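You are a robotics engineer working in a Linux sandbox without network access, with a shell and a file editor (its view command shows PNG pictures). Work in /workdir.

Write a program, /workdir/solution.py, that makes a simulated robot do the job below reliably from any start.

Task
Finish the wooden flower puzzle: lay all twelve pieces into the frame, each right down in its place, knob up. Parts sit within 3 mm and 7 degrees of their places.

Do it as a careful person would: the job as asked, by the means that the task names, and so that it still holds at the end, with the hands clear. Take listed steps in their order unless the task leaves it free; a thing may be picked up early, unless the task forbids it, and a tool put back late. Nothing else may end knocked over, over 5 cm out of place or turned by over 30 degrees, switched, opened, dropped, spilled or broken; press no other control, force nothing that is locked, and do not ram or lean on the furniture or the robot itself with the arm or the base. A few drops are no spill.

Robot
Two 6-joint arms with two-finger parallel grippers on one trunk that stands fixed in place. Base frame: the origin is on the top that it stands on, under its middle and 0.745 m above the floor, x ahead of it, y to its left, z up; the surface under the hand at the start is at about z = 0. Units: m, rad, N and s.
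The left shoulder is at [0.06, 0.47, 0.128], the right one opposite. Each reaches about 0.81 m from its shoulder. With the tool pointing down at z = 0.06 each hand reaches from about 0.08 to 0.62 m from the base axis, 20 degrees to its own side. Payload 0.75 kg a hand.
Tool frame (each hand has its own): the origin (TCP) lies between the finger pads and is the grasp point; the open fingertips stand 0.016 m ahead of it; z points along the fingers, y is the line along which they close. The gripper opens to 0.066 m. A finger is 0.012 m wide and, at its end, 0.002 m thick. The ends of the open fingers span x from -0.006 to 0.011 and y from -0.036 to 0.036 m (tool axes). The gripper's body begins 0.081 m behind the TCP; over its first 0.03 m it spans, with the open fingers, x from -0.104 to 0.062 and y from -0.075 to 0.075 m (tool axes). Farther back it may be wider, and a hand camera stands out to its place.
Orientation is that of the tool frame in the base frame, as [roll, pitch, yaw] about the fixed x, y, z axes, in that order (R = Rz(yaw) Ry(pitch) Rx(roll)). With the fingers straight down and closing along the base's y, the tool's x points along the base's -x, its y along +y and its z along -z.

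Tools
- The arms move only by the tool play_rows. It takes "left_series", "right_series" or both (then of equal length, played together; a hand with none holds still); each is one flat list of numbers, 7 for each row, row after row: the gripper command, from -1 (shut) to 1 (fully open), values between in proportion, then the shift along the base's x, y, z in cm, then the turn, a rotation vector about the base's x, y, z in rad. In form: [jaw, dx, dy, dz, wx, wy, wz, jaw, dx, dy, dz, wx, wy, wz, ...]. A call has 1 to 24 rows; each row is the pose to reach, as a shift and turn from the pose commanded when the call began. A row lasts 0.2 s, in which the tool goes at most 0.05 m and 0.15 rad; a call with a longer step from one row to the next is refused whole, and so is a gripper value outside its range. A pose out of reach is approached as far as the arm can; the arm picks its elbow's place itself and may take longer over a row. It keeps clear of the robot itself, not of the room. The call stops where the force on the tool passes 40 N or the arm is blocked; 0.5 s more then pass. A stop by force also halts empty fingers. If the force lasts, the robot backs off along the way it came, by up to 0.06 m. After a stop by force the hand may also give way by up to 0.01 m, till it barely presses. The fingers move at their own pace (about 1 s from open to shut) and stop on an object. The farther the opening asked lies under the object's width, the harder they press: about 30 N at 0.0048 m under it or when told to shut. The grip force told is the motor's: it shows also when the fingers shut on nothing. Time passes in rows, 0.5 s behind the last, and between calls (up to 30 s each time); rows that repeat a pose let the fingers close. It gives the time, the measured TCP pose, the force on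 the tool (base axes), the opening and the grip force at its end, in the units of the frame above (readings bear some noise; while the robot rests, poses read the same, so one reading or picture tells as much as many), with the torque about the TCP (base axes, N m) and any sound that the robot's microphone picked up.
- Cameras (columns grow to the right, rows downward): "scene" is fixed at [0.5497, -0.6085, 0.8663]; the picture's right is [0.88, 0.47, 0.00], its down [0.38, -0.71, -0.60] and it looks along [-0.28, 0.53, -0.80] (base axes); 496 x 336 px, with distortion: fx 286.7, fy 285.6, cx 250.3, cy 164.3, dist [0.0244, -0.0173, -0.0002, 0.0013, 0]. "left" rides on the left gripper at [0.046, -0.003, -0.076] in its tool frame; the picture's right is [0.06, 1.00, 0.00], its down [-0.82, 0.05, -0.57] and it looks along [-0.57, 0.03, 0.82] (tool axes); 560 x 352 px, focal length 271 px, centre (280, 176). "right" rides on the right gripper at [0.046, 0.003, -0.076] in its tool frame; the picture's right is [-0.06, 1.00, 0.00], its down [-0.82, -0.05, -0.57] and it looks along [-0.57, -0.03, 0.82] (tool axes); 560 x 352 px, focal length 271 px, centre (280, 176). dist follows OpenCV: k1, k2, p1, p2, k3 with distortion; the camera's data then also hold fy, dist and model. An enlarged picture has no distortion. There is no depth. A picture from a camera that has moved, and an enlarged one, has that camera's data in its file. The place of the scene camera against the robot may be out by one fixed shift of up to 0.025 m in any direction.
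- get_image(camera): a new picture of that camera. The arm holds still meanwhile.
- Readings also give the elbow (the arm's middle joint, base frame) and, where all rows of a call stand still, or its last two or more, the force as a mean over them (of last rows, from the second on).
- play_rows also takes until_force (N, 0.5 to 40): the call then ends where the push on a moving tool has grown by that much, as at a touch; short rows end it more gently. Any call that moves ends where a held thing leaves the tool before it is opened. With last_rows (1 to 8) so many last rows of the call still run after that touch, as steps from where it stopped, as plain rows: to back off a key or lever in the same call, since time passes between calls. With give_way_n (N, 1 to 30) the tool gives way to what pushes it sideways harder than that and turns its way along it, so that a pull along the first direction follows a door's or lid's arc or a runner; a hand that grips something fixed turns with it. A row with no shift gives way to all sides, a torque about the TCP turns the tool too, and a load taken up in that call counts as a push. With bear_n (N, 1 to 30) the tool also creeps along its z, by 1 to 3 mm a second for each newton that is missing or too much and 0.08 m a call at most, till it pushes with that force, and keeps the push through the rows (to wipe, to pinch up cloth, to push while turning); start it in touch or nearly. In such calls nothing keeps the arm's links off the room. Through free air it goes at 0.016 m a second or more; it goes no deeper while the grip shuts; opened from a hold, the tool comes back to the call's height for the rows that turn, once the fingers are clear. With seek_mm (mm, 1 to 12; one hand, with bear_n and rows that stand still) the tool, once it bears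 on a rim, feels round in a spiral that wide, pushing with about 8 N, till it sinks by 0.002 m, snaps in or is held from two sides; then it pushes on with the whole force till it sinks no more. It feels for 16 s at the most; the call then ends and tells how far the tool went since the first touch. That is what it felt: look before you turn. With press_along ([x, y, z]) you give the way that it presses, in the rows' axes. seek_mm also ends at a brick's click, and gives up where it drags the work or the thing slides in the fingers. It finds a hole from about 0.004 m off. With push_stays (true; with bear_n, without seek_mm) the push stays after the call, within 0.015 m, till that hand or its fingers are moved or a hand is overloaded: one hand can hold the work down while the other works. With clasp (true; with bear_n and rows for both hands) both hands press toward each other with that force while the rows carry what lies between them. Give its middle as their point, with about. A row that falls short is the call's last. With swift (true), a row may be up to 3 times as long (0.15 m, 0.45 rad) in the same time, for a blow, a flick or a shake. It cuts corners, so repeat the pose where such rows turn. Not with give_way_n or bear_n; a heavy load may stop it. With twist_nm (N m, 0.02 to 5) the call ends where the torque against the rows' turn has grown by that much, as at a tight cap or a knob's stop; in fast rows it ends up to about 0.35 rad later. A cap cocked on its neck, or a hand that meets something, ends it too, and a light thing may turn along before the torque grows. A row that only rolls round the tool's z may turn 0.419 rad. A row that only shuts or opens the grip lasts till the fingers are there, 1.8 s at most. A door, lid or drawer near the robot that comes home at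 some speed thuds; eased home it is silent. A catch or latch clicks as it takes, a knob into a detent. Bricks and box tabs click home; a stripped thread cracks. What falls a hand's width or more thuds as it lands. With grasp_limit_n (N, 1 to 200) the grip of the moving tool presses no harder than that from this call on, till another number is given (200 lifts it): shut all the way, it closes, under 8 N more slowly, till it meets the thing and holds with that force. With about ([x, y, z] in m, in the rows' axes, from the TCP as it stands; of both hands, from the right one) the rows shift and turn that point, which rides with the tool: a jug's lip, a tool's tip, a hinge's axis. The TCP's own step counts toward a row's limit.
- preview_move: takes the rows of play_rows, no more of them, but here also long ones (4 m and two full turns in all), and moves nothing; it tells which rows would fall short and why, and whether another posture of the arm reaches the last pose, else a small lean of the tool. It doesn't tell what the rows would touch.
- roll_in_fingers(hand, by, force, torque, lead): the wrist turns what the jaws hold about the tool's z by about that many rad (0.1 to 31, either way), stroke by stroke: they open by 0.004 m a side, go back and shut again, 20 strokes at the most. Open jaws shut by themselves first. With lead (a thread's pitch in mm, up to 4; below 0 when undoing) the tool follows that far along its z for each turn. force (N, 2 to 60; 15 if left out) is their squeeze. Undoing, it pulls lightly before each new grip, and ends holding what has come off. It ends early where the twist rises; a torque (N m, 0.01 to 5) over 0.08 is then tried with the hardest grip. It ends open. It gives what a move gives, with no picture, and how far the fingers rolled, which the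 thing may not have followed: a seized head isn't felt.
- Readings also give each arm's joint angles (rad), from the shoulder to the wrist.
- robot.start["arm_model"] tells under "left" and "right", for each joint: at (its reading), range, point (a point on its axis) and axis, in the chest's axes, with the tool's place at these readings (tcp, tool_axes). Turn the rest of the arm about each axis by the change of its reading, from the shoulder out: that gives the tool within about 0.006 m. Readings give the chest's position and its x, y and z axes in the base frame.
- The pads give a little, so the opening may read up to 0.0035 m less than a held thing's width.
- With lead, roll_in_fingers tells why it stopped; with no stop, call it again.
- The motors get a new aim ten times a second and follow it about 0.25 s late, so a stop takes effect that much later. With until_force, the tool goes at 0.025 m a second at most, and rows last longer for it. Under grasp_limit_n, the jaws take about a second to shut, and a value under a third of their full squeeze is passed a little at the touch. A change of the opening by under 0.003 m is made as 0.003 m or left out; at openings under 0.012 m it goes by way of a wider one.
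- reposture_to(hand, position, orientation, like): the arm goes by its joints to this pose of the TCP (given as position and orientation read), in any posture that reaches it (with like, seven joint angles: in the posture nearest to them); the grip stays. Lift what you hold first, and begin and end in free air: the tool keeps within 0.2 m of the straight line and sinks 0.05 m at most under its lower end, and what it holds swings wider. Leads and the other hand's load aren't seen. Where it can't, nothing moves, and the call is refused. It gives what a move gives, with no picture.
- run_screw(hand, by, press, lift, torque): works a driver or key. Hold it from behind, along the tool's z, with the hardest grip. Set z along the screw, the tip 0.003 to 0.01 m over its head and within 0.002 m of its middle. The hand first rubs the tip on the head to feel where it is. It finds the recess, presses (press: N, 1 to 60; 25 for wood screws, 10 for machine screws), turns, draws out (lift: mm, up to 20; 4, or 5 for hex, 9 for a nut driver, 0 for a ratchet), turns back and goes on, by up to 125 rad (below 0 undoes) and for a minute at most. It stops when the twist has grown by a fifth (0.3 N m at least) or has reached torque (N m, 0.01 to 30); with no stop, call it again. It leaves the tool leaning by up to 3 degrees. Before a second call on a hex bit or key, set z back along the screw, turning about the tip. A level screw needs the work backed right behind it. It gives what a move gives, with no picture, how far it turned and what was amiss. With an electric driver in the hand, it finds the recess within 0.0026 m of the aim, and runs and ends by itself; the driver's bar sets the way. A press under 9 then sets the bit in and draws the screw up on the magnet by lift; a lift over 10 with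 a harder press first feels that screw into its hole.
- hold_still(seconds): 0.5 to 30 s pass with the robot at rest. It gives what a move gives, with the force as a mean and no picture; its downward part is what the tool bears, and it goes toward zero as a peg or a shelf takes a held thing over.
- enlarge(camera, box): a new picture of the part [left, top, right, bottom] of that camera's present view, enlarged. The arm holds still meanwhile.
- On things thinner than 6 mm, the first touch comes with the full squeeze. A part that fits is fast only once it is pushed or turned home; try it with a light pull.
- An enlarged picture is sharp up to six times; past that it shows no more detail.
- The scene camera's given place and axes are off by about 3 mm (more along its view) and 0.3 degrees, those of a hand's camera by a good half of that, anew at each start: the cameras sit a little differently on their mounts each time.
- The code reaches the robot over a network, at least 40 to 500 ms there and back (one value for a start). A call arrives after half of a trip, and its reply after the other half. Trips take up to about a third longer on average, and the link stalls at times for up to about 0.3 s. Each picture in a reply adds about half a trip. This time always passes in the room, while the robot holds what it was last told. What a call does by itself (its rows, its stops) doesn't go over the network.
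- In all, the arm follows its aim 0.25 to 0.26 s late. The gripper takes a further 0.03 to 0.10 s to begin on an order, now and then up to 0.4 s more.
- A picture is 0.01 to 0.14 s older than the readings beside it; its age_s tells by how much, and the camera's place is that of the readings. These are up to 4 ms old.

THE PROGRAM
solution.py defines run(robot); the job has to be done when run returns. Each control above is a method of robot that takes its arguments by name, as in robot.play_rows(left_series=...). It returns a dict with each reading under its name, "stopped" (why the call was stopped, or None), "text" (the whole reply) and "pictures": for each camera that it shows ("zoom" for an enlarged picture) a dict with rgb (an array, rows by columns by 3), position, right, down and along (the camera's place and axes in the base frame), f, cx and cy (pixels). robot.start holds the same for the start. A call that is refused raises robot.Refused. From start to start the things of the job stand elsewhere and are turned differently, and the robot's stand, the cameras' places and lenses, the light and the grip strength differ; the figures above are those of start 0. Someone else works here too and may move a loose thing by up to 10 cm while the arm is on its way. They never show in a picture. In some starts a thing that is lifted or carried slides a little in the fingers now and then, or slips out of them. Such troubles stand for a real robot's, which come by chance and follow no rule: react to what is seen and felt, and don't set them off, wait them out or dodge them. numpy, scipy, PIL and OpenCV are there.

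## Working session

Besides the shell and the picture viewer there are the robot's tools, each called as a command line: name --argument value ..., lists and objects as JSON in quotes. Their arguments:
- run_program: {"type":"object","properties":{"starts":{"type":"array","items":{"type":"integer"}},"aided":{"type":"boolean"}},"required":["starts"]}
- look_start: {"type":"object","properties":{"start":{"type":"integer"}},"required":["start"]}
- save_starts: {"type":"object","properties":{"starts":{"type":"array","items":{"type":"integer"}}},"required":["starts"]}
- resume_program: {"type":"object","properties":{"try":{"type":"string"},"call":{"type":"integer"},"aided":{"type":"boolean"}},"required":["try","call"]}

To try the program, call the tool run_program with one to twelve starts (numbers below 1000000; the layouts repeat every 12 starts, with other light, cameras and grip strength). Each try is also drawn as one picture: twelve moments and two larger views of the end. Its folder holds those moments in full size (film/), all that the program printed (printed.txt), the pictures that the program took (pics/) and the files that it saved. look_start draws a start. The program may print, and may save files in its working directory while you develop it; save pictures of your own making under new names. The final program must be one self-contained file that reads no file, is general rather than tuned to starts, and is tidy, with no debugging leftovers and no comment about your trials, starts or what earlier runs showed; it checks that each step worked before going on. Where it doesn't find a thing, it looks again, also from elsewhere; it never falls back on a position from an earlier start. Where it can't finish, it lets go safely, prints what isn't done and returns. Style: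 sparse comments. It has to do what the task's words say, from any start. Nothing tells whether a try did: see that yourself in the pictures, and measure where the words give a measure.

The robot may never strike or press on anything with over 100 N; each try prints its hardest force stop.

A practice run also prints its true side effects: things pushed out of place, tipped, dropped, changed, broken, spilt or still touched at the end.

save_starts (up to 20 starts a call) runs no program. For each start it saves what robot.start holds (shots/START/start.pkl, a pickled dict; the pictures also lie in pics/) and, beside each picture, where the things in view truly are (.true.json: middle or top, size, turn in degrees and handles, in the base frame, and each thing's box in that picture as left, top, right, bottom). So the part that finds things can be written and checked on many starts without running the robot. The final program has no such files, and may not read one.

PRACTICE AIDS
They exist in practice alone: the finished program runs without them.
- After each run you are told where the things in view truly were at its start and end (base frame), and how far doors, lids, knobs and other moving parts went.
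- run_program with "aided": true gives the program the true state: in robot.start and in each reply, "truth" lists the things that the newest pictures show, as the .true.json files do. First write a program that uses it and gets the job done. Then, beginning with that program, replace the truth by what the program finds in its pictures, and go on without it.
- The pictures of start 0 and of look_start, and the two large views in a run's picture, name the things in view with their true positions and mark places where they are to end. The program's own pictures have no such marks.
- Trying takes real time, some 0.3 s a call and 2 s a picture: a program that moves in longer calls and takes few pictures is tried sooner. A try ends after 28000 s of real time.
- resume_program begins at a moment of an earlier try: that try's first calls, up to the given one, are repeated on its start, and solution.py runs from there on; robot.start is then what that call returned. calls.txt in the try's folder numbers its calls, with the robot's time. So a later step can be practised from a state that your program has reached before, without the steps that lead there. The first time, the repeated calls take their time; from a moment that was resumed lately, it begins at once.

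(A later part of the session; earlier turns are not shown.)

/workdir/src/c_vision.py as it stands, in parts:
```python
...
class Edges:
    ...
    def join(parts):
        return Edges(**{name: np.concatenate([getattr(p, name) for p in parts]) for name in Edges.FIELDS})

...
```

```bash
cd /workdir; ls runs | tail -20; cut -c1-330 runs/025_start5/notes.txt | head -150
```

```text
015_start0
016_start0
017_start0
017_start1
018_start0
019_start0
019_start4
020_start4
021_start4
022_start4
023_start0
023_start1
024_start0
024_start1
025_start10
025_start2
025_start3
025_start4
025_start5
025_start9
[1 8s] search 0.74 565
[6 32s] sighted right 6 0.46 [329.5 -31.7  18. ] [  0.1   1.3  -4.3 -23.1  32.2  70.7]
[7 40s] search 0.67 725
[12 72s] sighted left 6 0.87 [323.3 -25.6  18. ] [  46.2   11.    -4.7 -107.8    5.8   17.7]
[13 82s] search 0.75 538
[13 82s] sighted right 7 0.95 [323.7 -25.6  18. ] [ 16.3   9.5 -19.5 -23.3  39.4  80.1]
[19 102s] survey [('middle', 0.56, [341.0, -241.0]), ('long leaf', 0.7, [458.0, -283.0]), ('petal', 0.66, [429.0, -353.0]), ('petal', 0.53, [318.0, -423.0]), ('petal', 0.69, [245.0, -321.0])]
[25 122s] survey [('middle', 0.56, [341.0, -241.0]), ('long leaf', 0.7, [458.0, -283.0]), ('petal', 0.66, [429.0, -353.0]), ('petal', 0.53, [318.0, -423.0]), ('petal', 0.69, [245.0, -321.0]), ('petal', 0.56, [335.0, 180.0]), ('petal', 0.54, [205.0, 350.0]), ('petal', 0.63, [427.0, 230.0]), ('stalk', 0.7, [479.0, 364.0]), ('large
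[27 128s] inspect large leaf 0.58 145 [  1.4  -3.6  -2.  -11.6 -13.1   0.7]
[27 128s] ===== large leaf 0 left 0.04 None False [225.   0.]
[28 134s] pick 32 0.45 136 [ 0.5 -0.5 -0.  -1.4  2.5 -1.4] [-0.5  0.2  2.4 -5.2  2.   0.2]
[29 140s] pick 0 0.44 118 [ -0.2  -0.3  -0.2 -10.    8.7  -6.2] [ 1.7 -1.4  2.9  9.7  4.4  4.4]
[29 147s] aim [0. 0. 0. 0. 0. 0.] 0.5
[30 152s] held 0.59 71 change [ 0.9  0.9 -1.1 -4.2 -4.8  1.2] knob [ 4.3 -0.1 11.1] axis [-4.  -5.1]
[31 152s] track 1 0.67 142 [-0.4  0.5  0.6 -0.1 -0.6 -0.6]
[32 159s] held 0.53 71 change [ 0.  -0.  -0.1 -3.9 -1.5  0.3] knob [ 4.4 -0.1 11.2] axis [-2.3 -8.9]
[34 159s] track 2 0.61 118 [ 0.1 -0.2 -0.2 -0.1 -1.  -0.8]
[34 180s] descent way26 cam162 l(-0.6 -0.5 z18.3 y-3 t-1 F1) l(-0.4 -0.7 z18.1 y-4 t-2 F0) l(-0.7 -0.3 z16.5 y-4 t-1 F-0) l(-0.1 -0.8 z16.2 y-4 t-5 F0) l(0.1 -0.8 z15.5 y-5 t-6 F-0) l(0.2 -0.9 z15.0 y-3 t-6 F2) l(-0.9 -0.3 z12.3 y-4 t-4 F1) l(-0.7 -0.6 z11.6 y-4 t-6 F1) l(-0.6 -0.6 z11.3 y-4 t-6 F-0) l(-0.9 -0.4 z9.9 y-5 t-6 F0)
[34 182s] descent e(2.0 -1.1 z0.2 y-11 t6 F3) e(2.0 -1.1 z0.2 y-10 t5 F1) | tilt [5.3 3.6]
[35 190s] track 1 0.6 554 [-0.4 -0.5 -0.1 -0.3  1.9  1.3]
[36 190s] check! large leaf 0 None 0.38 111 2.5 [ -0.5   0.4   2.4   0.9  11.3 -17.9]
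[37 193s] track 1 0.55 450 [-0.7  1.6  0.6 -2.4 -1.4  0.1]
[38 193s] check! large leaf 0 0.45 0.59 144 2.4 [ 0.6  0.1  0.8 -1.8  4.5 -7.3]
[40 203s] inspect long leaf 0.71 127 [  0.4  -0.1  -2.1 -16.8  33.4  -1. ]
[40 203s] ===== long leaf 1 right 0.39 None False [45.  13.8]
[41 210s] pick 32 0.58 109 [ 0.4 -0.6  0.3 -3.9  0.9  0.7] [-0.9  1.  -0.5 -2.9 -2.8  0.4]
[42 212s] pick 0 0.47 92 [-0.1 -0.1 -0.3 -1.2  3.9  2.4] [-0.7 -0.3 -0.2 -0.1 -5.8  1.8]
[42 216s] aim [0. 0. 0. 0. 0. 0.] 0.5
[43 219s] held 0.53 44 change [-1.  -0.8  1.1 -5.8 22.3  0. ] knob [ 2.5 -0.   6.7] axis [-254.8  -14. ]
[44 219s] track 1 0.76 92 [ 0.5 -2.1 -1.4  1.6  0.6  1.4]
[45 225s] held 0.63 43 change [  0.2   0.6  -0.7   5.2 -19.5   3.4] knob [2.4 0.4 7.5] axis [-237.9   -4. ]
[47 225s] track 2 0.48 90 [ 0.2  0.4 -0.1 -1.9  0.3 -2. ]
[47 246s] descent way44 cam-1 t(-1.4 1.5 z13.7 y8 t-11 F-2) l(-0.3 0.5 z13.9 y9 t-16 F-0) l(0.3 0.1 z14.2 y8 t-18 F0) l(0.5 -0.1 z14.4 y6 t-19 F2) l(0.4 0.0 z14.5 y6 t-19 F0) l(0.7 0.0 z12.6 y8 t-21 F1) l(0.7 0.0 z11.8 y8 t-21 F-0) l(0.7 0.2 z10.3 y6 t-21 F0) l(-0.1 1.1 z6.6 y6 t-19 F-0) l(0.1 1.0 z6.6 y6 t-21 F0) l(0.3 0.7 z6.1
[47 248s] descent e(0.8 0.6 z0.6 y11 t-5 F4) e(0.9 0.6 z0.6 y10 t-8 F2) e(0.9 0.7 z0.6 y10 t-7 F-2) | tilt [-0.6 -7.6]
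[48 258s] track 1 0.58 464 [ 1.   0.2  0.6  5.1 -5.5  0.7]
[49 258s] check! long leaf 1 0.45 0.48 127 3.6 [ 1.  -0.5  0.1  7.  12.9 -4. ]
[51 264s] inspect stalk 0.63 96 [  1.4  -2.8   1.1 -17.1  -3.4   1.8]
[51 264s] ===== stalk 4 left 0.28 None False [285.   0.]
[52 271s] pick 32 0.49 97 [-0.2  0.2 -0.5  9.2  7.3 -3.2] [0.3 1.  1.9 2.  6.7 0. ]
[53 274s] pick 0 0.39 69 [  0.    0.2   0.7   1.1 -11.8   4.8] [-1.1 -0.  -0.6 -3.1  1.6  1.1]
[53 278s] aim [0. 0. 0. 0. 0. 0.] 0.5
[54 281s] held 0.58 38 change [  0.3   0.8   2.2 -10.9 -29.6  15.6] knob [2.7 0.1 4.5] axis [ 18.3 -40.7]
[55 281s] track 1 0.61 226 [-0.7  0.7 -0.2 -2.4  8.1 -1.2]
[56 290s] held 0.56 38 change [ -0.3   0.2   0.7  -9.  -15.9   6.4] knob [ 3.1 -0.3  3.9] axis [ 30.8 -54. ]
[58 290s] track 2 0.41 135 [ 0.1 -0.3  0.4 -4.2  2.1  0. ]
[58 320s] descent way-105 cam61 t(0.2 -0.6 z17.4 y0 t4 F1) l(0.0 -0.5 z16.8 y-4 t5 F0) l(0.1 -0.6 z16.7 y-4 t5 F-0) l(-0.1 0.2 z16.4 y-4 t5 F2) l(0.1 -0.0 z15.2 y-5 t5 F2) l(0.4 -0.7 z13.5 y-5 t5 F-0) l(0.3 -0.4 z13.3 y-5 t4 F1) l(0.2 0.0 z13.1 y-6 t4 F1) l(0.2 -0.4 z11.5 y-6 t4 F1) l(0.2 -0.5 z10.2 y-8 t4 F1) l(0.0 -0.1 z8.9 y-
[58 323s] descent e(4.6 1.2 z2.7 y-12 t-13 F5) e(4.6 1.2 z2.8 y-12 t-13 F3) e(4.5 1.1 z2.8 y-11 t-11 F2) e(4.6 1.1 z2.8 y-11 t-11 F-0) | tilt [  0.2 -15. ]
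[59 329s] track 1 0.53 594 [-0.  -0.3 -0.4  4.7 -2.   0.7]
[60 329s] check! stalk 4 1.71 0.44 82 2.2 [ 0.7 -0.1  1.7 14.2 29.5 -7.5]
[61 332s] track 1 0.54 681 [-0.6  1.4  1.1 -1.9 -0.7  0.3]
[62 332s] check! stalk 4 None 0.38 85 1.9 [   1.7   -1.7    5.1 -174.8   67.3   12.2]
[63 336s] track 1 0.49 410 [ 2.1 -1.3 -0.7 -8.  -7.5 -2.9]
[64 336s] check! stalk 4 1.6 0.64 92 2.5 [-0.6 -0.8  2.2  8.9 18.4  6.2]
[65 346s] track 1 0.55 256 [-2.3 -0.4  0.   3.9  4.4 -1.5]
[66 346s] inspect stalk 0.64 117 [  1.2  -0.7  -2.  -20.3 -19.9  -3.8]
[66 346s] ===== stalk 4 right 0.13 None False [270.   -6.9]
[67 357s] pick 32 0.58 85 [-0.5  0.2  0.4 -3.9 18.2  2.6] [ 2.8  2.  -1.7  4.6  8.9  3.8]
[68 360s] pick 0 0.6 55 [ 0.4  0.7  0.7 -3.9 -6.7  5.2] [ 1.9  1.6  0.8  1.4 -4.6  3.7]
[68 364s] aim [0. 0. 0. 0. 0. 0.] 0.5
[69 365s] held 0.78 34 change [  0.5   0.8   0.5  -6.1 -33.    1.3] knob [4.9 0.  7.9] axis [125.7 -29.2]
[70 365s] track 1 0.59 199 [ 0.8 -0.1 -0.7  2.6 -3.1  4.4]
[71 371s] held 0.73 33 change [ -0.7   0.2   0.6  -2.5 -12.7   5.3] knob [ 5.2 -0.8  7.4] axis [128.1 -41.9]
[73 371s] track 2 0.39 147 [-0.2 -0.4  0.4 -0.   1.5 -0.5]
[73 403s] descent way23 cam-156 t(0.3 2.1 z19.7 y10 t3 F-3) t(0.4 0.1 z18.7 y3 t3 F-1) l(0.4 0.0 z17.3 y2 t3 F-1) l(0.4 -0.2 z16.8 y2 t1 F-1) l(-0.6 0.7 z14.0 y1 t4 F-0) l(-0.4 0.7 z14.1 y1 t3 F-1) l(0.0 0.8 z13.7 y1 t1 F0) l(0.4 0.1 z13.5 y1 t-1 F0) l(-0.0 0.7 z11.8 y-0 t-1 F-0) l(0.5 0.5 z11.7 y-1 t-2 F1) l(0.2 0.8 z10.1 y-0 t
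[74 405s] held 0.8 39 change [ 0.1  0.4 -0.2  0.2  0.2 20.5] knob [ 5.6 -0.7  7.6] axis [128.  -41.7]
[75 405s] track 1 0.62 205 [-0.2 -0.4 -0.5  1.9 -0.7  3.8]
[76 414s] held 0.75 39 change [ 0.5 -0.1 -0.1 -0.4 17.6 -5.1] knob [5.5 0.  7.7] axis [128.9 -24.1]
[78 414s] track 2 0.37 146 [-0.1  0.3  0.2 -3.9  1.5 -0.5]
[78 438s] descent way23 cam-155 t(0.2 1.8 z17.1 y0 t-16 F-0) t(-0.5 0.5 z17.0 y2 t-12 F-0) l(-1.4 0.6 z15.4 y2 t-10 F-0) l(-1.4 0.6 z15.3 y2 t-10 F-1) l(-1.0 0.5 z15.2 y3 t-12 F-1) l(-0.1 0.2 z15.1 y3 t-16 F0) l(0.4 -0.3 z14.8 y5 t-19 F0) l(0.5 -0.3 z13.5 y5 t-19 F1) l(0.5 -0.2 z12.3 y3 t-19 F1) l(0.2 -0.1 z10.9 y3 t-19 F1) l(0.
[78 439s] descent e(4.2 -0.5 z2.2 y18 t-2 F2) e(4.3 -0.6 z2.2 y19 t-3 F1) | tilt [ 4.3 -0.8]
[79 448s] track 1 0.41 308 [-1.3  0.2  0.9 -8.   2.3 -6.5]
[80 448s] check! stalk 4 3.11 0.69 117 2.0 [  -1.2    1.2    0.  -201.5   47.    12.8]
[81 450s] track 1 0.46 408 [ 0.9  0.1 -0.6  9.8 -1.8  5.5]
[82 450s] check! stalk 4 3.6 0.73 115 2.2 [  -1.6    1.     2.4 -193.9   30.7    3.9]
[83 456s] track 1 0.57 254 [-0.5  0.2  0.4 -2.3 -0.1 -3.4]
[84 456s] inspect stalk 0.68 116 [-0.  -0.2 -1.1  5.5  1.   2.3]
[84 456s] ===== stalk 4 right 0.26 None False [90.  13.8]
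[85 463s] pick 32 0.26 123 [  8.2  -3.3   4.3  10.6 228.4 116.3] [ 1.2 -1.3  2.1  2.1  7.6 -0.7]
[85 463s] SETBACK the stalk is not under the hand
[86 475s] track 1 0.57 591 [0.7 0.7 0.4 5.8 3.9 4.7]
[87 475s] inspect stalk 0.55 93 [  1.8  -2.1  -0.5 -39.1 121.8  -6. ]
[87 475s] ===== stalk 4 left 0.44 None False [105.    6.9]
[88 484s] pick 32 0.67 116 [ -2.7   0.7  -0.9 109.9 -48.8  -4. ] [ 0.2 -0.3 -1.1 -4.7 -3.   2. ]
[89 487s] pick 0 0.65 77 [  0.   -0.6   0.1 -21.5  -4.9  -4.2] [ 1.2 -1.1 -0.8  2.6  0.5  3.9]
[89 491s] aim [0. 0. 0. 0. 0. 0.] 0.5
[90 492s] held 0.9 49 change [ 0.2  0.3  1.3 32.8 12.7 12.1] knob [ 3.9 -0.4  5.7] axis [-107.4   -2.6]
[91 492s] track 1 0.54 145 [ 0.5 -0.7 -0.5 -1.2  1.  -2.6]
[92 502s] held 0.91 49 change [-0.   0.1 -0.2 -0.3 -5.3 -1.6] knob [ 3.8 -0.3  5.8] axis [-109.     2.5]
[94 502s] track 2 0.38 91 [-0.1 -0.3 -0.3 -0.7 -2.7  1.3]
[94 525s] descent way-106 cam-120 t(1.3 -2.6 z18.0 y0 t1 F-1) t(0.8 -3.1 z18.0 y-0 t4 F-1) l(0.8 -3.3 z16.4 y2 t2 F-2) l(0.7 -2.9 z15.3 y1 t3 F-2) l(0.3 -1.3 z13.6 y1 t3 F-1) l(0.6 -1.1 z13.0 y1 t2 F-0) l(0.3 -0.4 z12.1 y1 t3 F1) l(0.2 0.2 z12.0 y1 t4 F2) l(-0.2 1.2 z11.6 y1 t5 F2) l(-0.3 1.8 z11.2 y1 t5 F3) l(-0.5 2.5 z10.3 y1 
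[94 527s] descent e(0.4 0.8 z-0.1 y-8 t-7 F3) e(0.4 0.8 z-0.1 y-8 t-7 F1) | tilt [ -6.1 -14.5]
[95 534s] track 1 0.58 610 [ 0.   0.5  0.1  0.9  2.7 -1.2]
[96 534s] check! stalk 4 1.6 0.46 84 2.1 [ -0.6   0.2   1.  -72.3  18.3   0.9]
[97 536s] track 1 0.56 638 [-1.   1.   1.1  2.  -3.   4.9]
[98 536s] check! stalk 4 0.32 0.48 90 2.0 [ 0.1  0.7 -0.5  5.4  1.9 -2.5]
[100 551s] inspect petal 0.73 91 [ 1.6 -0.5 -3.4 15.5 41.2  8.1]
[100 551s] ===== petal 5 right 0.11 None False [315.   0.]
[101 562s] pick 32 0.67 90 [ 0.1  0.2 -0.2  0.7  3.3 -0.3] [ 2.2  0.3 -3.2  3.3 -1.2  5.5]
[102 567s] pick 0 0.75 79 [-0.  -0.1  0.3 -0.3 -0.7  0.5] [ 1.3  0.1  0.8 -3.6 -2.7 -0.2]
[102 570s] aim [-2.   0.   0.   0.   0.   1.1] 1.1
[103 579s] held 0.89 30 change [ 0.3  0.3 -0.3 -3.1 -0.7  2.8] knob [3.8 0.4 8.9] axis [ 6.1 -2.1]
[104 579s] track 1 0.68 134 [ 2.1 -0.6 -0.5  1.   1.6 -3.2]
[105 589s] held 0.88 30 change [ 0.   0.  -0.   0.5  1.6 -0.4] knob [3.8 0.4 8.9] axis [ 4.7 -1.4]
[107 589s] track 2 0.54 105 [ 0.1  0.  -0.3 -0.1 -0.3 -1.2]
[107 608s] descent way111 cam156 t(0.5 0.2 z16.7 y6 t4 F-0) l(1.0 -0.2 z15.9 y6 t3 F-0) l(0.9 -0.5 z14.5 y5 t3 F0) l(1.3 0.0 z13.0 y5 t2 F0) l(1.2 -0.6 z12.0 y3 t2 F-0) l(1.6 -0.1 z10.8 y3 t2 F-0) l(1.4 -0.1 z9.0 y4 t2 F-0) l(1.8 0.3 z8.0 y2 t1 F-0) l(1.6 -0.0 z6.9 y2 t1 F0) l(1.2 -0.5 z6.3 y2 t1 F-1) l(1.3 -0.7 z4.6 y2 t2 F0) s
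[107 610s] descent e(1.5 -0.9 z0.6 y2 t-5 F2) e(1.5 -0.9 z0.7 y2 t-6 F0) | tilt [  0.1 -14.5]
[108 619s] track 1 0.62 416 [-0.6  0.   0.2 -1.1 -0.   0.1]
[109 619s] check! petal 5 0.62 0.7 91 3.6 [-1.3 -0.7  0.6  0.1 -1.6 -6.5]
[109 619s] INTRUDER 10 5 -0.09720115640088445
[110 634s] track 1 0.78 203 [ 0.   0.1  0.3  1.3 -2.9  0.9]
[111 634s] inspect petal 0.72 91 [ 0.  -0.1  0.6 -2.5  1.5 -1.1]
[111 634s] ===== petal 5 right 0.33 None False [90.  0.]
[112 640s] pick 32 0.67 91 [ 0.  -0.1 -0.2 -1.   0.7  0.1] [ 0.3 -0.2  2.6  0.6 10.9  0.9]
[113 643s] pick 0 0.65 77 [ 0.1  0.1 -0.2 -0.9 -0.5 -0.4] [ 0.  -0.9  0.2  0.7  3.1  5.2]
[113 646s] aim [-2.   0.   0.   0.   0.   1.1] 1.1
[114 647s] held 0.88 28 change [-0.5  0.5  0.4 17.2  0.6  3.3] knob [2.2 0.5 8. ] axis [13.2  0.7]
[115 647s] track 1 0.67 142 [ 0.  -0.3  0.4 -0.7  2.8 -2.9]
[116 658s] held 0.88 28 change [-0.  -0.   0.  -1.1  3.9  1.1] knob [2.2 0.4 7.9] axis [12.2 -3.2]
[118 658s] track 2 0.67 85 [ 0.5 -0.2 -0.5 -1.3  6.  -2. ]
[118 679s] descent way112 cam21 l(0.3 0.5 z16.9 y5 t6 F1) l(0.3 -0.3 z15.5 y3 t6 F2) l(0.5 0.2 z14.3 y3 t6 F-0) l(0.4 0.3 z12.7 y3 t6 F1) l(0.1 -0.5 z11.4 y3 t6 F1) l(0.7 0.8 z9.7 y3 t4 F-1) l(0.5 0.7 z9.1 y3 t6 F-1) l(0.4 0.4 z7.4 y3 t6 F-1) l(0.2 -0.0 z6.2 y1 t5 F-1) l(0.2 -0.1 z4.7 y1 t5 F-1) s(-1.5 0.3 z4.3 y5 t166 F1) p(-1.
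[118 681s] descent e(1.8 1.3 z0.3 y15 t-7 F5) e(1.8 1.2 z0.4 y15 t-7 F3) e(1.8 1.3 z0.4 y13 t-7 F1) | tilt [-3.4 -9.2]
[119 686s] track 1 0.63 403 [-1.  -0.1  0.   0.7 -4.   2. ]
[120 686s] check! petal 5 0.36 0.73 90 3.7 [-0.6 -0.6  0.5  1.  -2.1 -4.8]
[122 697s] inspect petal 0.71 91 [  0.9  -2.8  -4.9  27.6 -13.4  -8.1]
[122 697s] ===== petal 10 right 0.08 None False [15.  0.]
[123 704s] pick 32 0.76 87 [ 0.5 -0.2 -0.2  1.2  1.6  0.3] [-0.7  0.   0.5 12.5  2.3  5.5]
[124 707s] pick 0 0.72 77 [-0.  -0.1 -0.   1.2 -0.2  0.4] [0.5 2.1 0.7 7.8 4.6 0.1]
[124 711s] aim [ 0.2 -0.3  0.   0.   0.  -4.2] 0.14
[125 714s] held 0.88 29 change [ 0.4  0.6  0.  -3.9 -8.5  3.1] knob [1.7 0.5 8.8] axis [ 8.9 -1.1]
[126 714s] track 1 0.69 168 [ 1.1 -0.2  0.7  5.4 -1.  -2.5]
[127 722s] held 0.88 29 change [ 0.  -0.  -0.1  3.7 -0.9  2.4] knob [1.7 0.5 8.8] axis [10.7 -4.5]
[129 722s] track 2 0.49 127 [ 0.1 -0.  -0.6 -4.2 -0.4 -0.1]
[129 745s] descent way175 cam160 l(-0.2 -0.8 z16.6 y1 t7 F0) l(-0.6 -0.7 z15.2 y1 t7 F-1) l(0.3 -0.8 z13.7 y1 t7 F0) l(0.2 -0.6 z13.2 y1 t7 F1) l(0.4 -0.7 z11.3 y2 t7 F-1) l(0.3 -0.7 z10.3 y2 t7 F1) l(0.2 -0.5 z8.8 y2 t7 F-0) l(0.1 -0.7 z7.7 y1 t8 F0) l(0.4 -0.6 z6.8 y1 t8 F1) l(0.3 -0.7 z6.2 y1 t8 F1) l(-0.2 -0.8 z4.3 y2 t8 F1)
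[129 748s] descent e(1.9 -0.5 z-0.0 y-9 t-2 F3) e(1.9 -0.5 z-0.0 y-9 t-2 F2) e(2.8 -0.2 z0.0 y-8 t-7 F1) | tilt [-8.9  0.1]
[130 757s] track 1 0.56 580 [-2.5 -2.2 -0.4 -2.4 -2.  -9.2]
[131 757s] check! petal 10 0.25 0.73 91 3.5 [ 0.1 -0.1  0.5  0.7  1.4  1.8]
[132 759s] track 1 0.67 436 [0.1 0.3 0.1 0.8 3.6 0.3]
[133 759s] check! petal 5 0.31 0.7 90 3.7 [-0.8 -0.   0.6  2.9 -3.3 -1.7]
[135 769s] inspect petal 0.7 90 [ 1.8 -0.2 -2.5  3.4 35.6  5.8]
[135 769s] ===== petal 6 right 0.07 None False [45.  0.]
[136 775s] pick 32 0.64 90 [-0.4 -0.  -0.   0.3  2.2 -0.2] [ 1.8 -0.6 -1.1  7.3 -0.7 -0.5]
[137 779s] pick 0 0.69 78 [ 0.1 -0.2 -0.2 -1.7  0.9  0.4] [ 2.2 -1.1  0.9  7.3  0.1 -0.8]
[137 783s] aim [0.1 0.1 0.  0.  0.  0. ] 0.38
[138 786s] held 0.9 28 change [-0.9 -0.2  0.4  2.6  0.3  0.8] knob [3.5 0.5 7.9] axis [ 1.3 -2.8]
[139 786s] track 1 0.71 187 [-0.   0.  -0.   2.4 -2.9  0.7]
[140 794s] held 0.9 28 change [-0.   0.   0.   0.1  0.5  0.3] knob [3.5 0.5 7.9] axis [ 1.1 -3.2]
[142 794s] track 2 0.65 142 [ 0.   0.1 -0.4 -4.5  2.8 -0.4]
[142 818s] descent way52 cam7 t(1.1 0.5 z19.5 y0 t-12 F0) t(-0.6 0.3 z17.6 y-1 t-7 F-0) l(-0.7 0.4 z17.5 y-1 t-7 F-0) l(-0.4 0.1 z17.2 y-2 t-7 F0) l(-0.1 -0.0 z16.4 y-1 t-9 F1) l(0.1 -0.2 z16.1 y-1 t-9 F1) l(0.1 -0.3 z14.9 y-1 t-11 F1) l(0.4 -0.3 z14.0 y-3 t-12 F0) l(-0.2 0.1 z12.0 y-3 t-11 F0) l(-0.6 0.9 z10.4 y-3 t-9 F-0) l(-0
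[142 820s] descent e(0.2 0.4 z0.7 y19 t4 F2) e(0.2 0.4 z0.7 y19 t3 F0) | tilt [-3.6  3. ]
[143 824s] track 1 0.57 389 [-0.5 -0.2  0.2  2.8 -3.2  1.7]
```

```bash
cd /workdir; cat > dev/sm.py <<'EOF'
import sys,re,glob
for pat in sys.argv[1:]:
  for run in sorted(glob.glob('/workdir/runs/'+pat)):
    print('##',run.split('/')[-1]);line='';last=None;rep=0
    out=[]
    for l in open(run+'/notes.txt'):
        m=re.match(r'\[(\d+) (\d+)s\] (\S+) ?(.*)',l)
        if not m: continue
        i,t,tag,rest=m.groups()
        if tag=='=====':
            out.append(line);p=rest.split('[');line=f"{i}/{t}s {p[0].replace('None ','').replace('False ','')}[{' '.join(p[1].split())}"
        elif tag=='aim': line+=' room'+rest.split()[-1]
        elif tag=='descent':
            st=re.findall(r'(\w)\(([^)]*)\)',rest)
            if rest.startswith('way') and st: line+=f" <{rest.split()[0]} r{sum(s[0]=='r' for s in st)} {st[-1][1].split()[2]}>"
        elif tag=='check!':
            w=rest.split('[')[0].split();line+=f" c{w[-5]}:{w[-4]}/{w[-3]}"
        elif tag=='check':
            w=rest.split('[')[0].split()
            if w[-4]=='None' or float(w[-4])>1: line+=f" (c{w[-5]}:{w[-4]}/{w[-3]})"
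        elif tag in('SETBACK','INTRUDER','STOP','SOUND','END'): line+=f' {tag}@{i} {rest[:50]}'
        elif tag=='survey': line+=' SURVEY'
    out.append(line)
    prev=None;n=0
    for o in out:
        key=(o.split()[1:3] if o else None, 'frame does not show' in o)
        if key==prev and key[1]: n+=1;continue
        if n: print('   ... x',n)
        n=0;prev=key;print(o[:330])
EOF
python dev/sm.py '025_start2' '025_start5' '025_start10'
```

```text
## 025_start2
 SURVEY SURVEY
27/148s large leaf 0 left 0.04 [330. 0.] room0.5 <way131 r0 z1.2> c0:None/0.39 c0:0.59/0.51
40/242s long leaf 1 right 0.29 [120. 13.8] room0.5 <way120 r0 z-0.0> c1:0.33/0.56
51/334s broad leaf 2 right 1.99 [270. -20.6] room0.5 <way150 r0 z1.7> c2:0.42/0.67
62/427s small leaf 3 left 0.06 [330. 0.] room0.5 <way135 r0 z0.5> c3:None/0.36 c3:0.75/0.57
75/529s stalk 4 left 0.23 [285. -6.9] room0.5 <way-6 r2 z2.8> c4:0.92/0.42
86/629s petal 7 right 0.19 [300. 6.9] room1.1 <way94 r0 z-0.3> c7:0.3/0.69
97/723s petal 6 right 0.09 [315. 0.] room0.16 <way156 r0 z0.3> c6:0.2/0.7 c7:0.2/0.7
110/822s petal 5 right 0.1 [15. 0.] room0.57 <way-139 r1 z1.1> c5:0.25/0.7
122/924s petal 10 left 0.09 [345. 0.] room0.59 <way143 r0 z-0.7> c10:0.27/0.63 c5:0.25/0.7
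135/1032s petal 8 left 0.11 [285. 6.9] room0.28 <way-91 r0 z-0.4> c8:0.2/0.53 c7:0.19/0.7
148/1130s petal 9 left 0.05 [210. 0.] room0.52 <way-153 r1 z0.8> c9:0.35/0.53
161/1220s middle 11 right 0.06 [150. -6.9] room0.19 <way-143 r0 z-0.8> c11:0.46/0.6 c5:0.18/0.69 c8:0.26/0.7 c9:0.35/0.72 c10:0.21/0.7 c5:0.24/0.69 c3:1.16/0.56 c3:0.42/0.45 (c4:4.52/0.45) c4:0.68/0.48 c2:0.34/0.66 END@199 cpu 151 real 1722 calls 872
## 025_start5
 SURVEY SURVEY
27/128s large leaf 0 left 0.04 [225. 0.] room0.5 <way26 r0 z0.2> c0:None/0.38 c0:0.45/0.59
40/203s long leaf 1 right 0.39 [45. 13.8] room0.5 <way44 r0 z0.6> c1:0.45/0.48
51/264s stalk 4 left 0.28 [285. 0.] room0.5 <way-105 r2 z2.7> c4:1.71/0.44 c4:None/0.38 c4:1.6/0.64
66/346s stalk 4 right 0.13 [270. -6.9] room0.5 <way23 r2 z4.7> <way23 r0 z2.1> c4:3.11/0.69 c4:3.6/0.73
84/456s stalk 4 right 0.26 [90. 13.8] SETBACK@85 the stalk is not under the hand
87/475s stalk 4 left 0.44 [105. 6.9] room0.5 <way-106 r0 z-0.1> c4:1.6/0.46 c4:0.32/0.48
100/551s petal 5 right 0.11 [315. 0.] room1.1 <way111 r0 z0.6> c5:0.62/0.7 INTRUDER@109 10 5 -0.09720115640088445
111/634s petal 5 right 0.33 [90. 0.] room1.1 <way112 r0 z0.3> c5:0.36/0.73
122/697s petal 10 right 0.08 [15. 0.] room0.14 <way175 r0 z-0.0> c10:0.25/0.73 c5:0.31/0.7
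135/769s petal 6 right 0.07 [45. 0.] room0.38 <way52 r0 z0.7> c6:0.29/0.72 c5:0.29/0.73
148/838s petal 9 left 1.28 [255. -20.6] room0.55 <way120 r0 z1.5> c9:0.19/0.7
160/912s petal 8 left 0.44 [180. 13.8] room0.44 <way-176 r0 z-0.3> c8:0.13/0.71 c9:0.17/0.72
173/988s petal 7 left 0.72 [45. -13.8] room0.37 <way-114 r0 z-0.1> c7:0.17/0.71 c8:0.21/0.73
187/1054s middle 11 right 0.1 [15. 0.] room0.31 <way117 r0 z-0.3> c11:0.49/0.58 c9:4.16/0.65 c9:4.06/0.72 c10:0.15/0.7
213/1141s petal 9 right 0.51 [180. 6.9] room0.01 <way-119 r0 z-0.4> c9:0.33/0.7 c8:0.24/0.72 c11:0.28/0.61 c10:0.14/0.71 SURVEY SURVEY
244/1253s broad leaf 2 right 2.38 left [330. -20.6]
253/1318s broad leaf 2 left 0.03 [315. 0.] room0.5 <way-51 r0 z0.4> c2:0.49/0.48
266/1378s small leaf 3 left 0.24 [45. 13.8] room0.5 <way40 r0 z-1.1> c3:1.25/0.61 c3:0.72/0.5 c8:0.33/0.72 c3:0.38/0.6 (c4:1.91/0.71) c4:0.24/0.65 c7:0.28/0.72 c10:0.19/0.71 c5:0.2/0.72 END@296 cpu 215 real 1934 calls 1278
## 025_start10
 SURVEY SURVEY
27/128s large leaf 0 left 0.04 [225. 0.] room0.5 <way28 r0 z0.5> c0:None/0.36 c0:0.41/0.56
40/200s long leaf 1 right 0.51 [45. 20.6] room0.5 <way46 r0 z1.7> c1:0.31/0.44 SETBACK@53 the broad leaf is not where it was
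55/286s broad leaf 2 right 0.14 [225. -6.9] room0.5 <way69 r2 z3.8> c2:0.38/0.65
66/369s small leaf 3 left 0.15 [240. -6.9] room0.5 <way41 r0 z2.1> c3:0.39/0.63
77/447s stalk 4 left 0.33 [285. 0.] room0.5 <way-103 r2 z4.1> c4:None/0.19 c4:None/0.13 c4:None/0.31 c4:None/0.21
94/547s stalk 4 right 0.27 [105. 13.8] SETBACK@95 the stalk is not under the hand
97/563s stalk 4 left 0.37 [105. 6.9] room0.5 <way-103 r0 z-0.4> c4:1.16/0.44 c4:0.64/0.45 c1:0.93/0.42 SETBACK@114 the petal is not where it was
116/669s petal 10 right 0.07 [15. 0.] room1.1 <way179 r0 z-0.3> c10:0.19/0.75
127/751s petal 9 left 0.37 [120. 13.8] room0.62 <way122 r0 z-0.3> c9:0.16/0.74 c10:0.17/0.74
140/826s petal 8 left 0.38 [345. -6.9] room0.65 <way-176 r0 z1.4> c8:0.13/0.74 c9:0.19/0.73
153/906s petal 7 left 0.44 [255. 13.8] room0.55 <way-113 r0 z-0.3> c7:0.19/0.74 c8:0.14/0.75
166/975s petal 6 right 0.07 [45. 0.] room0.42 <way56 r0 z-1.0> c6:0.23/0.73 SURVEY SURVEY
192/1072s petal 5 right 0.1 [315. 0.] room0.38 <way115 r0 z-0.0> c5:0.19/0.76 c10:3.36/0.68 c10:3.36/0.74
208/1141s petal 10 right 0.29 [330. 0.] room0.34 <way179 r0 z0.7> c10:0.14/0.72 c5:0.24/0.75
222/1215s middle 11 right 0.08 [15. 0.] room0.62 <way120 r0 z-0.1> (c8:None/0.85) c11:None/0.77 c11:None/0.59 c11:None/0.71 c11:0.48/0.77 (c8:None/0.82) c10:0.16/0.73 c8:None/0.88 c8:None/0.78 c8:None/0.85 c8:None/0.89
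255/1310s petal 8 right 0.05 [300. 0.] room0.46 <way-57 r0 z-0.0> c8:0.2/0.73 c9:0.14/0.72 c11:0.45/0.62 c7:0.18/0.73 c8:0.25/0.73 c3:0.26/0.6 (c4:1.41/0.69) c4:None/0.52 c4:None/0.37 c4:0.54/0.57 END@290 cpu 198 real 1861 calls 1192
```

```bash
cd /workdir; python dev/sm.py '025_start3' '025_start4' '025_start9' | cut -c1-260
```

```text
## 025_start3
 SURVEY SURVEY
27/126s large leaf 0 left 50.02 right [300. 13.8] SETBACK@38 the frame does not show under the piece
   ... x 1
53/322s large leaf 0 left 50.02 right [300. 13.8]
62/395s large leaf 0 right 0.04 [255. 0.] room0.5 <way57 r0 z0.9> c0:0.37/0.62
73/459s long leaf 1 right 0.07 [105. 0.] room0.5 <way-47 r0 z-0.4> c1:0.24/0.66
84/523s broad leaf 2 right 2.3 right [15. -6.9] SETBACK@95 the frame does not show under the piece
   ... x 51
760/4410s small leaf 3 left 50.0 right [315. 0.]
766/4462s small leaf 3 right 0.05 [60. 0.] room0.5 <way66 r0 z-0.6> c3:0.61/0.57
777/4525s stalk 4 left 0.63 [255. 13.8] room0.5 <way163 r0 z0.1> c4:0.84/0.56
788/4609s petal 5 left 0.59 [300. 20.6] room1.1 <way-73 r1 z-0.8> c5:1.98/0.63 c5:2.04/0.57
806/4686s petal 5 left 0.84 [90. -20.6] room1.1 <way-73 r0 z-0.4> c5:1.01/0.64 c5:1.1/0.6 c5:0.99/0.64
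821/4762s petal 10 right 0.44 [75. 13.8] room0.15 <way83 r0 z-0.2> (c5:1.55/0.64) c10:0.33/0.65 c5:1.55/0.54 c5:1.52/0.74
837/4832s petal 5 left 1.04 [270. 20.6] room0.59 <way-72 r1 z0.5> c5:0.26/0.67 c10:0.48/0.63
850/4899s petal 6 left 0.2 [30. -6.9] room0.78 <way-133 r0 z-0.3> c6:0.41/0.62
862/4964s petal 7 left 0.21 [0. -6.9] room0.27 <way164 r2 z10.6> <way163 r2 z3.6> c7:0.22/0.58
879/5095s petal 8 right 0.18 [210. 6.9] room0.5 <way-152 r0 z0.2> c8:0.19/0.61
891/5157s petal 9 right 0.17 [135. 6.9] room0.46 <way144 r0 z-0.5> c9:0.27/0.61 c10:0.32/0.69
905/5222s middle 11 right 0.52 [270. 20.6] room0.5 <way27 r0 z-0.0> c11:0.56/0.49 c8:0.47/0.57 c5:0.52/0.58 SURVEY SURVEY
938/5328s broad leaf 2 right 4.87 right [60. -20.6] SETBACK@939 the broad leaf is not under the hand SETBACK@943 the broad leaf is not where it was
945/5360s broad leaf 2 right 2.38 [60. -20.6] SETBACK@947 the broad leaf is not under the hand
949/5378s broad leaf 2 right 2.8 left [240. 20.6] SETBACK@960 the frame does not show under the piece
   ... x 2
988/5591s broad leaf 2 right 3.3 left [240. 20.6]
994/5652s broad leaf 2 left 0.05 [210. 0.] room0.5 <way-144 r0 z-0.6> c2:None/0.36 c2:0.3/0.55 c1:0.27/0.69 c2:0.47/0.71 c4:1.93/0.54 c4:0.79/0.52 c0:0.4/0.62 END@1024 cpu 968 real 6797 calls 4277
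## 025_start4
 SURVEY SURVEY
27/125s large leaf 0 left 0.1 [255. 0.] room0.5 <way38 r0 z0.8> c0:0.43/0.48
38/190s long leaf 1 right 50.01 left [60. 0.] SETBACK@49 the frame does not show under the piece
   ... x 91
1234/8711s long leaf 1 right 50.01 left [60. -20.6]
1240/8767s long leaf 1 left 0.05 [135. 0.] room0.5 <way-65 r0 z0.2> c1:0.23/0.54
1251/8826s broad leaf 2 right 50.0 left [75. 0.] SETBACK@1262 the frame does not show under the piece
   ... x 7
1355/9473s broad leaf 2 right 50.0 left [75. 0.]
1367/9552s broad leaf 2 left 0.03 [315. 0.] room0.5 <way-39 r0 z0.8> c2:0.5/0.52
1378/9606s small leaf 3 left 0.04 [45. 0.] room0.5 <way50 r0 z-0.3> c3:None/0.39 c3:0.53/0.57
1391/9669s stalk 4 left 0.3 [270. -6.9] room0.5 SETBACK@1399 the stalk does not show in the fingers
1403/9739s stalk 4 left 0.4 [105. 0.] room0.5 <way-92 r0 z1.3> c4:3.87/0.52 c4:None/0.31 c4:4.67/0.72
1418/9813s stalk 4 left 0.82 [75. 13.8] room0.5 <way-92 r0 z1.0> c4:4.77/0.43 c4:4.5/0.53
1431/9870s stalk 4 left 0.68 [225. -6.9] SETBACK@1432 the stalk is not under the hand
1434/9886s stalk 4 left 0.79 [315. 0.] SETBACK@1435 the stalk is not under the hand
1437/9896s stalk 4 left 0.91 [150. 6.9] room0.5 <way-92 r1 z1.8> c4:4.2/0.42 c4:0.4/0.54
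1450/9968s petal 5 right 0.08 [315. 0.] room1.1 <way122 r0 z0.8> c5:0.35/0.7
1461/10038s petal 10 left 0.29 [75. 13.8] room0.43 <way70 r0 z2.5> c10:0.16/0.7
1473/10101s petal 9 right 0.08 [90. 0.] room0.41 <way-111 r2 z5.2> <way-110 r0 z-0.2> c9:0.24/0.69 c10:0.31/0.69
1491/10210s petal 8 left 0.05 [195. 0.] room0.54 <way-166 r0 z-0.2> c8:0.22/0.64 c9:0.26/0.6
1504/10264s petal 7 left 0.05 [255. 0.] room0.72 <way-103 r0 z0.1> c7:0.25/0.6 c8:0.29/0.59 SURVEY SURVEY
1531/10357s petal 6 right 0.27 [45. 13.8] room0.5 <way63 r0 z-0.0> c6:0.23/0.56 (c7:None/0.83) c7:None/0.65 c7:None/0.81 c7:None/0.8 c7:None/0.83
1552/10433s petal 7 left 0.29 [300. 6.9] room0.26 <way-103 r0 z-0.3> c7:None/0.69 c7:None/0.76 c7:None/0.85 c7:None/0.87 (c8:None/0.85) c8:None/0.78 c8:None/0.0 c8:None/0.0 cNone:0.0/0
1579/10514s petal 7 left 0.48 [105. 0.] room0.66 <way-103 r0 z-0.7> c7:None/0.65 c7:None/0.77 c7:None/0.84 c7:None/0.87
1597/10588s petal 7 left 0.72 [0. -6.9] room0.62 <way-103 r0 z-0.3> c7:None/0.66 c7:None/0.77 c7:None/0.9 c7:None/0.87
1615/10661s petal 7 left 0.82 [270. 0.] room0.63 <way-103 r0 z0.3> c7:None/0.65 c7:None/0.77 c7:None/0.84 c7:None/0.86
1633/10726s petal 7 left 0.92 [180. 0.] room0.65 <way-103 r0 z-0.2> c7:None/0.66 c7:None/0.77 c7:None/0.84 c7:None/0.87 INTRUDER@1649 7 6 0.37614400857960606 END@1649 cpu 1517 real 11691 calls 8216
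## 025_start9
 SURVEY SURVEY
28/138s large leaf 0 left 50.0 right [300. 0.] SETBACK@39 the frame does not show under the piece
   ... x 14
223/1405s large leaf 0 left 50.0 right [300. 0.]
229/1472s large leaf 0 right 0.04 [240. 0.] room0.5 <way44 r0 z0.8> c0:0.46/0.64
240/1543s long leaf 1 right 0.05 [135. 0.] room0.5 <way-61 r0 z0.5> c1:0.31/0.64
251/1608s broad leaf 2 right 0.2 [180. -13.8] room0.5 <way-35 r2 z4.9> <way-35 r0 z1.6> c2:0.39/0.66
272/1728s small leaf 3 left 50.0 right [315. 0.] SETBACK@273 the small leaf is not under the hand SETBACK@277 the small leaf is not where it was
279/1762s small leaf 3 left 50.0 right [315. 0.] SETBACK@290 the frame does not show under the piece
   ... x 37
773/4599s small leaf 3 left 50.0 right [315. 0.]
782/4662s small leaf 3 right 0.19 [210. -6.9] room0.5 <way55 r0 z1.2> c3:0.62/0.49
793/4734s stalk 4 left 0.55 [90. -13.8] room0.5 <way157 r0 z0.7> c4:0.38/0.55
804/4833s petal 9 right 0.52 [330. -13.8] room1.1 <way135 r0 z0.5> c9:0.25/0.66
815/4908s petal 8 right 0.43 [210. 13.8] room0.36 <way-162 r0 z0.5> c8:0.45/0.67
834/5010s petal 7 left 0.24 [315. -6.9] room0.77 <way158 r0 z0.4> c7:0.46/0.63 c8:0.33/0.68
847/5090s petal 6 left 0.23 [15. -6.9] room0.27 <way-140 r0 z0.5> c6:0.18/0.59 c7:0.28/0.55
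860/5162s petal 5 left 0.38 [300. 13.8] room0.54 <way-80 r0 z-0.3> c5:0.22/0.6 c6:0.19/0.59 SURVEY SURVEY SURVEY SURVEY SURVEY SURVEY SURVEY SURVEY SURVEY SURVEY SURVEY SURVEY c2:None/0.35 c2:0.24/0.58 c9:0.52/0.67 c5:0.31/0.59 END@970 cpu 783 real 6287 calls 
```

```bash
cd /workdir; grep -nE '^\[(15[0-9][0-9]) ' runs/025_start4/notes.txt | cut -c1-600 | sed -n 8,60p | grep -v descent
```

```text
1721:[1506 10278s] aim [-0.7  0.   0.   0.   0.  -4.8] 0.72
1722:[1507 10283s] held 0.87 28 change [-0.5  1.1 -0.8 -5.4 -9.4 -2.9] knob [ 2.4 -0.9  7.3] axis [ -1.1 -11.3]
1723:[1508 10283s] track 1 0.66 178 [-0.7  0.5  0.6  0.2 -3.2  2.3]
1724:[1509 10291s] held 0.86 28 change [ 0.  -0.  -0.  -0.7 -2.3 -0.8] knob [ 2.4 -0.9  7.3] axis [ -1.  -13.7]
1725:[1511 10291s] track 2 0.65 131 [ 0.4 -0.3 -0.6 -8.4  3.1 -2.8]
1728:[1512 10316s] track 1 0.63 250 [-0.7  0.4  1.  11.6  0.6  1.1]
1729:[1513 10316s] check! petal 7 0.25 0.6 91 3.4 [-0.   0.6  0.1 -4.6  5.4 -5.6]
1730:[1514 10318s] track 1 0.65 350 [ 0.3 -0.1 -1.1 -2.4  1.   0. ]
1731:[1515 10318s] check! petal 8 0.29 0.59 91 3.7 [ 0.2  0.4  0.5 -0.3 10.1 -2.6]
1732:[1522 10333s] survey [('middle', 0.62, [356.0, -145.0]), ('stalk', 0.31, [368.0, -65.0]), ('stalk', 0.73, [297.0, 138.0]), ('stalk', 0.38, [348.0, 67.0])]
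1733:[1529 10353s] survey [('middle', 0.62, [356.0, -145.0]), ('stalk', 0.73, [297.0, 138.0]), ('stalk', 0.38, [348.0, 67.0]), ('petal', 0.65, [93.0, -190.0]), ('middle', 0.34, [353.0, 31.0]), ('stalk', 0.36, [383.0, 14.0]), ('stalk', 0.37, [358.0, -70.0]), ('stalk', 0.31, [318.0, -66.0])]
1734:[1531 10357s] inspect petal 0.53 90 [ -3.    5.2  -9.  -72.5   1.5   5.5]
1735:[1531 10357s] ===== petal 6 right 0.27 None False [45.  13.8]
1736:[1532 10365s] pick 32 0.71 83 [ 0.2  0.3  0.4 -0.5  2.3 -0.6] [ 1.6 -2.8  1.1  5.8  5.6  1. ]
1737:[1533 10368s] pick 0 0.65 74 [ 0.  -0.   0.  -3.   0.8  0.4] [ 0.  -1.8  0.5 -1.4  0.2 -1.4]
1738:[1533 10372s] aim [-0.   0.   0.   0.   0.  -0.2] 0.5
1739:[1534 10376s] held 0.8 31 change [ 0.3 -1.6  0.4 -2.4  3.5 -2.4] knob [ 3.2 -1.4  7.9] axis [-244.5   -0.3]
1740:[1535 10376s] track 1 0.58 168 [-1.1 -0.8  0.1  1.  -3.6  0.8]
1741:[1536 10384s] held 0.81 31 change [ 0.  -0.  -0.1 -4.3  2.3 -1.6] knob [ 3.2 -1.4  8.1] axis [-249.     1.2]
1742:[1538 10384s] track 2 0.53 114 [ 0.  -0.2  0.4 -0.5  1.5  0.8]
1745:[1539 10411s] track 1 0.61 379 [-0.1  0.1 -0.1 -2.7  2.1  0.4]
1746:[1540 10411s] check! petal 6 0.23 0.56 64 4.1 [ -0.3   0.4   0.1  -1.2  -1.1 -14.7]
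1747:[1541 10411s] check petal 7 None 0.83 22 4.5 [ 0.   0.4  0.2 -3.7 -1.2 -4.3]
1748:[1542 10413s] track 1 0.63 395 [ 0.1  0.2 -0.3 -1.6 -0.3 -0.4]
1749:[1543 10413s] check! petal 7 None 0.65 22 3.9 [ 0.4  0.3  0.2 -1.2 -4.  -3.9]
1750:[1544 10415s] track 1 0.75 157 [-0.1 -0.1 -0.   0.5 -4.2  0.3]
1751:[1545 10415s] check! petal 7 None 0.81 24 3.7 [ 0.4  0.3  0.2  0.8 -0.7 -2.7]
1752:[1546 10419s] track 1 0.6 595 [ 0.2  0.5 -0.   0.3 -0.4  0.4]
1753:[1547 10419s] check! petal 7 None 0.8 24 3.7 [ 0.3  0.4  0.2 -0.4 -0.2 -2.4]
1754:[1548 10424s] track 1 0.68 194 [-0.9 -0.6  0.8  6.9 -1.   1.9]
1755:[1549 10424s] check petal 5 0.2 0.72 49 3.6 [  0.3  -0.3   0.3  -5.4  -2.8 -12.2]
1756:[1550 10424s] check! petal 7 None 0.83 23 3.5 [ 0.2  0.1 -0.1  0.3  5.1 -4.4]
1757:[1551 10433s] track 1 0.69 227 [ 2.6  0.5 -0.  -4.2  2.5 -3.7]
1758:[1552 10433s] inspect petal 0.7 91 [-0.6  0.7  0.3  3.1 -1.8  1.8]
1759:[1552 10433s] ===== petal 7 left 0.29 None False [300.    6.9]
1760:[1553 10439s] pick 32 0.62 90 [-0.  -0.  -0.4  0.7 -0.7  0.2] [ 0.8 -0.5 -2.9  4.4 -4.3 -4.6]
1761:[1554 10442s] pick 0 0.51 69 [-0.1  0.3  0.3  2.5  0.1  1.3] [-1.  -0.8  0.1  4.4 -3.2  1.4]
1762:[1554 10445s] aim [ 0.1  0.3  0.   0.   0.  -3.8] 0.26
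1763:[1555 10446s] held 0.89 26 change [ -0.7  -0.6  -0.2 -10.7   2.3  -8.9] knob [ 1.7 -0.8  8. ] axis [-110.7   10.4]
1764:[1556 10446s] track 1 0.69 89 [-0.7  0.8 -0.  -0.2  1.5  2.5]
1765:[1557 10455s] held 0.89 26 change [ 0.  -0.  -0.1  2.7 -0.3  0.5] knob [ 1.6 -0.8  8.1] axis [-112.8    8.8]
1766:[1559 10455s] track 2 0.65 69 [ 0.2  0.1  0.3  4.4 -2.6 -5.2]
1769:[1560 10482s] track 1 0.65 178 [-0.1 -0.3  0.  -1.8  1.3  1.9]
1770:[1561 10482s] check! petal 7 None 0.69 20 3.5 [  1.7   1.5   5.2  20.6 -40.5  15.6]
1771:[1562 10484s] track 1 0.61 292 [ 1.  -1.2 -0.7 -0.8 -0.1 -0.2]
1772:[1563 10484s] check petal 6 0.21 0.58 70 4.5 [ 0.3 -0.2  0.4 -2.2 -0.3 -2.5]
1773:[1564 10484s] check! petal 7 None 0.76 26 3.6 [ 0.5  0.2  0.5 -1.2  1.1  5.5]
```

```bash
cd /workdir; grep -E 'survey' runs/025_start9/notes.txt | cut -c1-700; ls runs/025_start9; cat runs/025_start9/printed.txt | sort | uniq -c
```

```text
[20 111s] survey [('petal', 0.67, [217.0, -257.0]), ('middle', 0.6, [360.0, -294.0]), ('long leaf', 0.68, [434.0, -259.0]), ('petal', 0.71, [443.0, -409.0]), ('petal', 0.61, [342.0, -430.0]), ('broad leaf', 0.62, [211.0, -355.0])]
[26 132s] survey [('petal', 0.67, [217.0, -257.0]), ('middle', 0.6, [360.0, -294.0]), ('long leaf', 0.68, [434.0, -259.0]), ('petal', 0.71, [443.0, -409.0]), ('petal', 0.61, [342.0, -430.0]), ('broad leaf', 0.62, [211.0, -355.0]), ('small leaf', 0.58, [250.0, 250.0]), ('petal', 0.58, [359.0, 218.0]), ('petal', 0.57, [216.0, 326.0]), ('stalk', 0.6, [478.0, 288.0]), ('large leaf', 0.65, [353.0, 368.0]), ('petal', 0.63, [445.0, 188.0])]
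[878 5238s] survey [('petal', 0.67, [217.0, -257.0]), ('middle', 0.6, [360.0, -294.0]), ('broad leaf', 0.3, [400.0, -93.0])]
[885 5260s] survey [('petal', 0.67, [217.0, -257.0]), ('middle', 0.6, [360.0, -294.0]), ('broad leaf', 0.3, [400.0, -93.0])]
[892 5280s] survey [('middle', 0.6, [360.0, -294.0]), ('broad leaf', 0.3, [400.0, -93.0]), ('petal', 0.68, [217.0, -257.0]), ('middle', 0.31, [290.0, -501.0]), ('petal', 0.32, [404.0, -596.0])]
[899 5300s] survey [('middle', 0.6, [360.0, -294.0]), ('broad leaf', 0.3, [400.0, -93.0]), ('petal', 0.68, [217.0, -257.0]), ('middle', 0.31, [290.0, -501.0]), ('petal', 0.32, [404.0, -596.0])]
[906 5322s] survey [('middle', 0.6, [360.0, -294.0]), ('broad leaf', 0.3, [400.0, -93.0]), ('petal', 0.68, [217.0, -257.0]), ('middle', 0.31, [290.0, -501.0]), ('petal', 0.32, [404.0, -596.0])]
[913 5346s] survey [('middle', 0.6, [360.0, -294.0]), ('broad leaf', 0.3, [400.0, -93.0]), ('middle', 0.31, [290.0, -501.0]), ('petal', 0.32, [404.0, -596.0]), ('petal', 0.69, [217.0, -260.0])]
[919 5363s] survey [('middle', 0.6, [360.0, -294.0]), ('middle', 0.31, [290.0, -501.0]), ('petal', 0.32, [404.0, -596.0]), ('petal', 0.69, [217.0, -260.0]), ('broad leaf', 0.31, [402.0, -93.0])]
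[925 5379s] survey [('middle', 0.6, [360.0, -294.0]), ('middle', 0.31, [290.0, -501.0]), ('petal', 0.32, [404.0, -596.0]), ('petal', 0.69, [217.0, -260.0]), ('broad leaf', 0.31, [402.0, -93.0])]
[933 5400s] survey [('middle', 0.6, [360.0, -294.0]), ('middle', 0.31, [290.0, -501.0]), ('petal', 0.32, [404.0, -596.0]), ('petal', 0.69, [217.0, -260.0]), ('broad leaf', 0.31, [402.0, -93.0])]
[941 5425s] survey [('middle', 0.31, [290.0, -501.0]), ('petal', 0.32, [404.0, -596.0]), ('petal', 0.69, [217.0, -260.0]), ('broad leaf', 0.31, [402.0, -93.0]), ('middle', 0.64, [361.0, -293.0])]
[948 5446s] survey [('middle', 0.31, [290.0, -501.0]), ('petal', 0.32, [404.0, -596.0]), ('broad leaf', 0.31, [402.0, -93.0]), ('middle', 0.64, [361.0, -293.0]), ('petal', 0.69, [217.0, -258.0])]
[955 5467s] survey [('middle', 0.31, [290.0, -501.0]), ('petal', 0.32, [404.0, -596.0]), ('broad leaf', 0.31, [402.0, -93.0]), ('middle', 0.64, [361.0, -293.0]), ('petal', 0.69, [217.0, -258.0])]
calls.txt
film
film.png
log.pkl
notes.txt
pics
printed.txt
solution.py
      1 Not done: petal, middle
     53 Setback: the frame does not show under the piece
      1 Setback: the small leaf is not under the hand
      1 Setback: the small leaf is not where it was
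```

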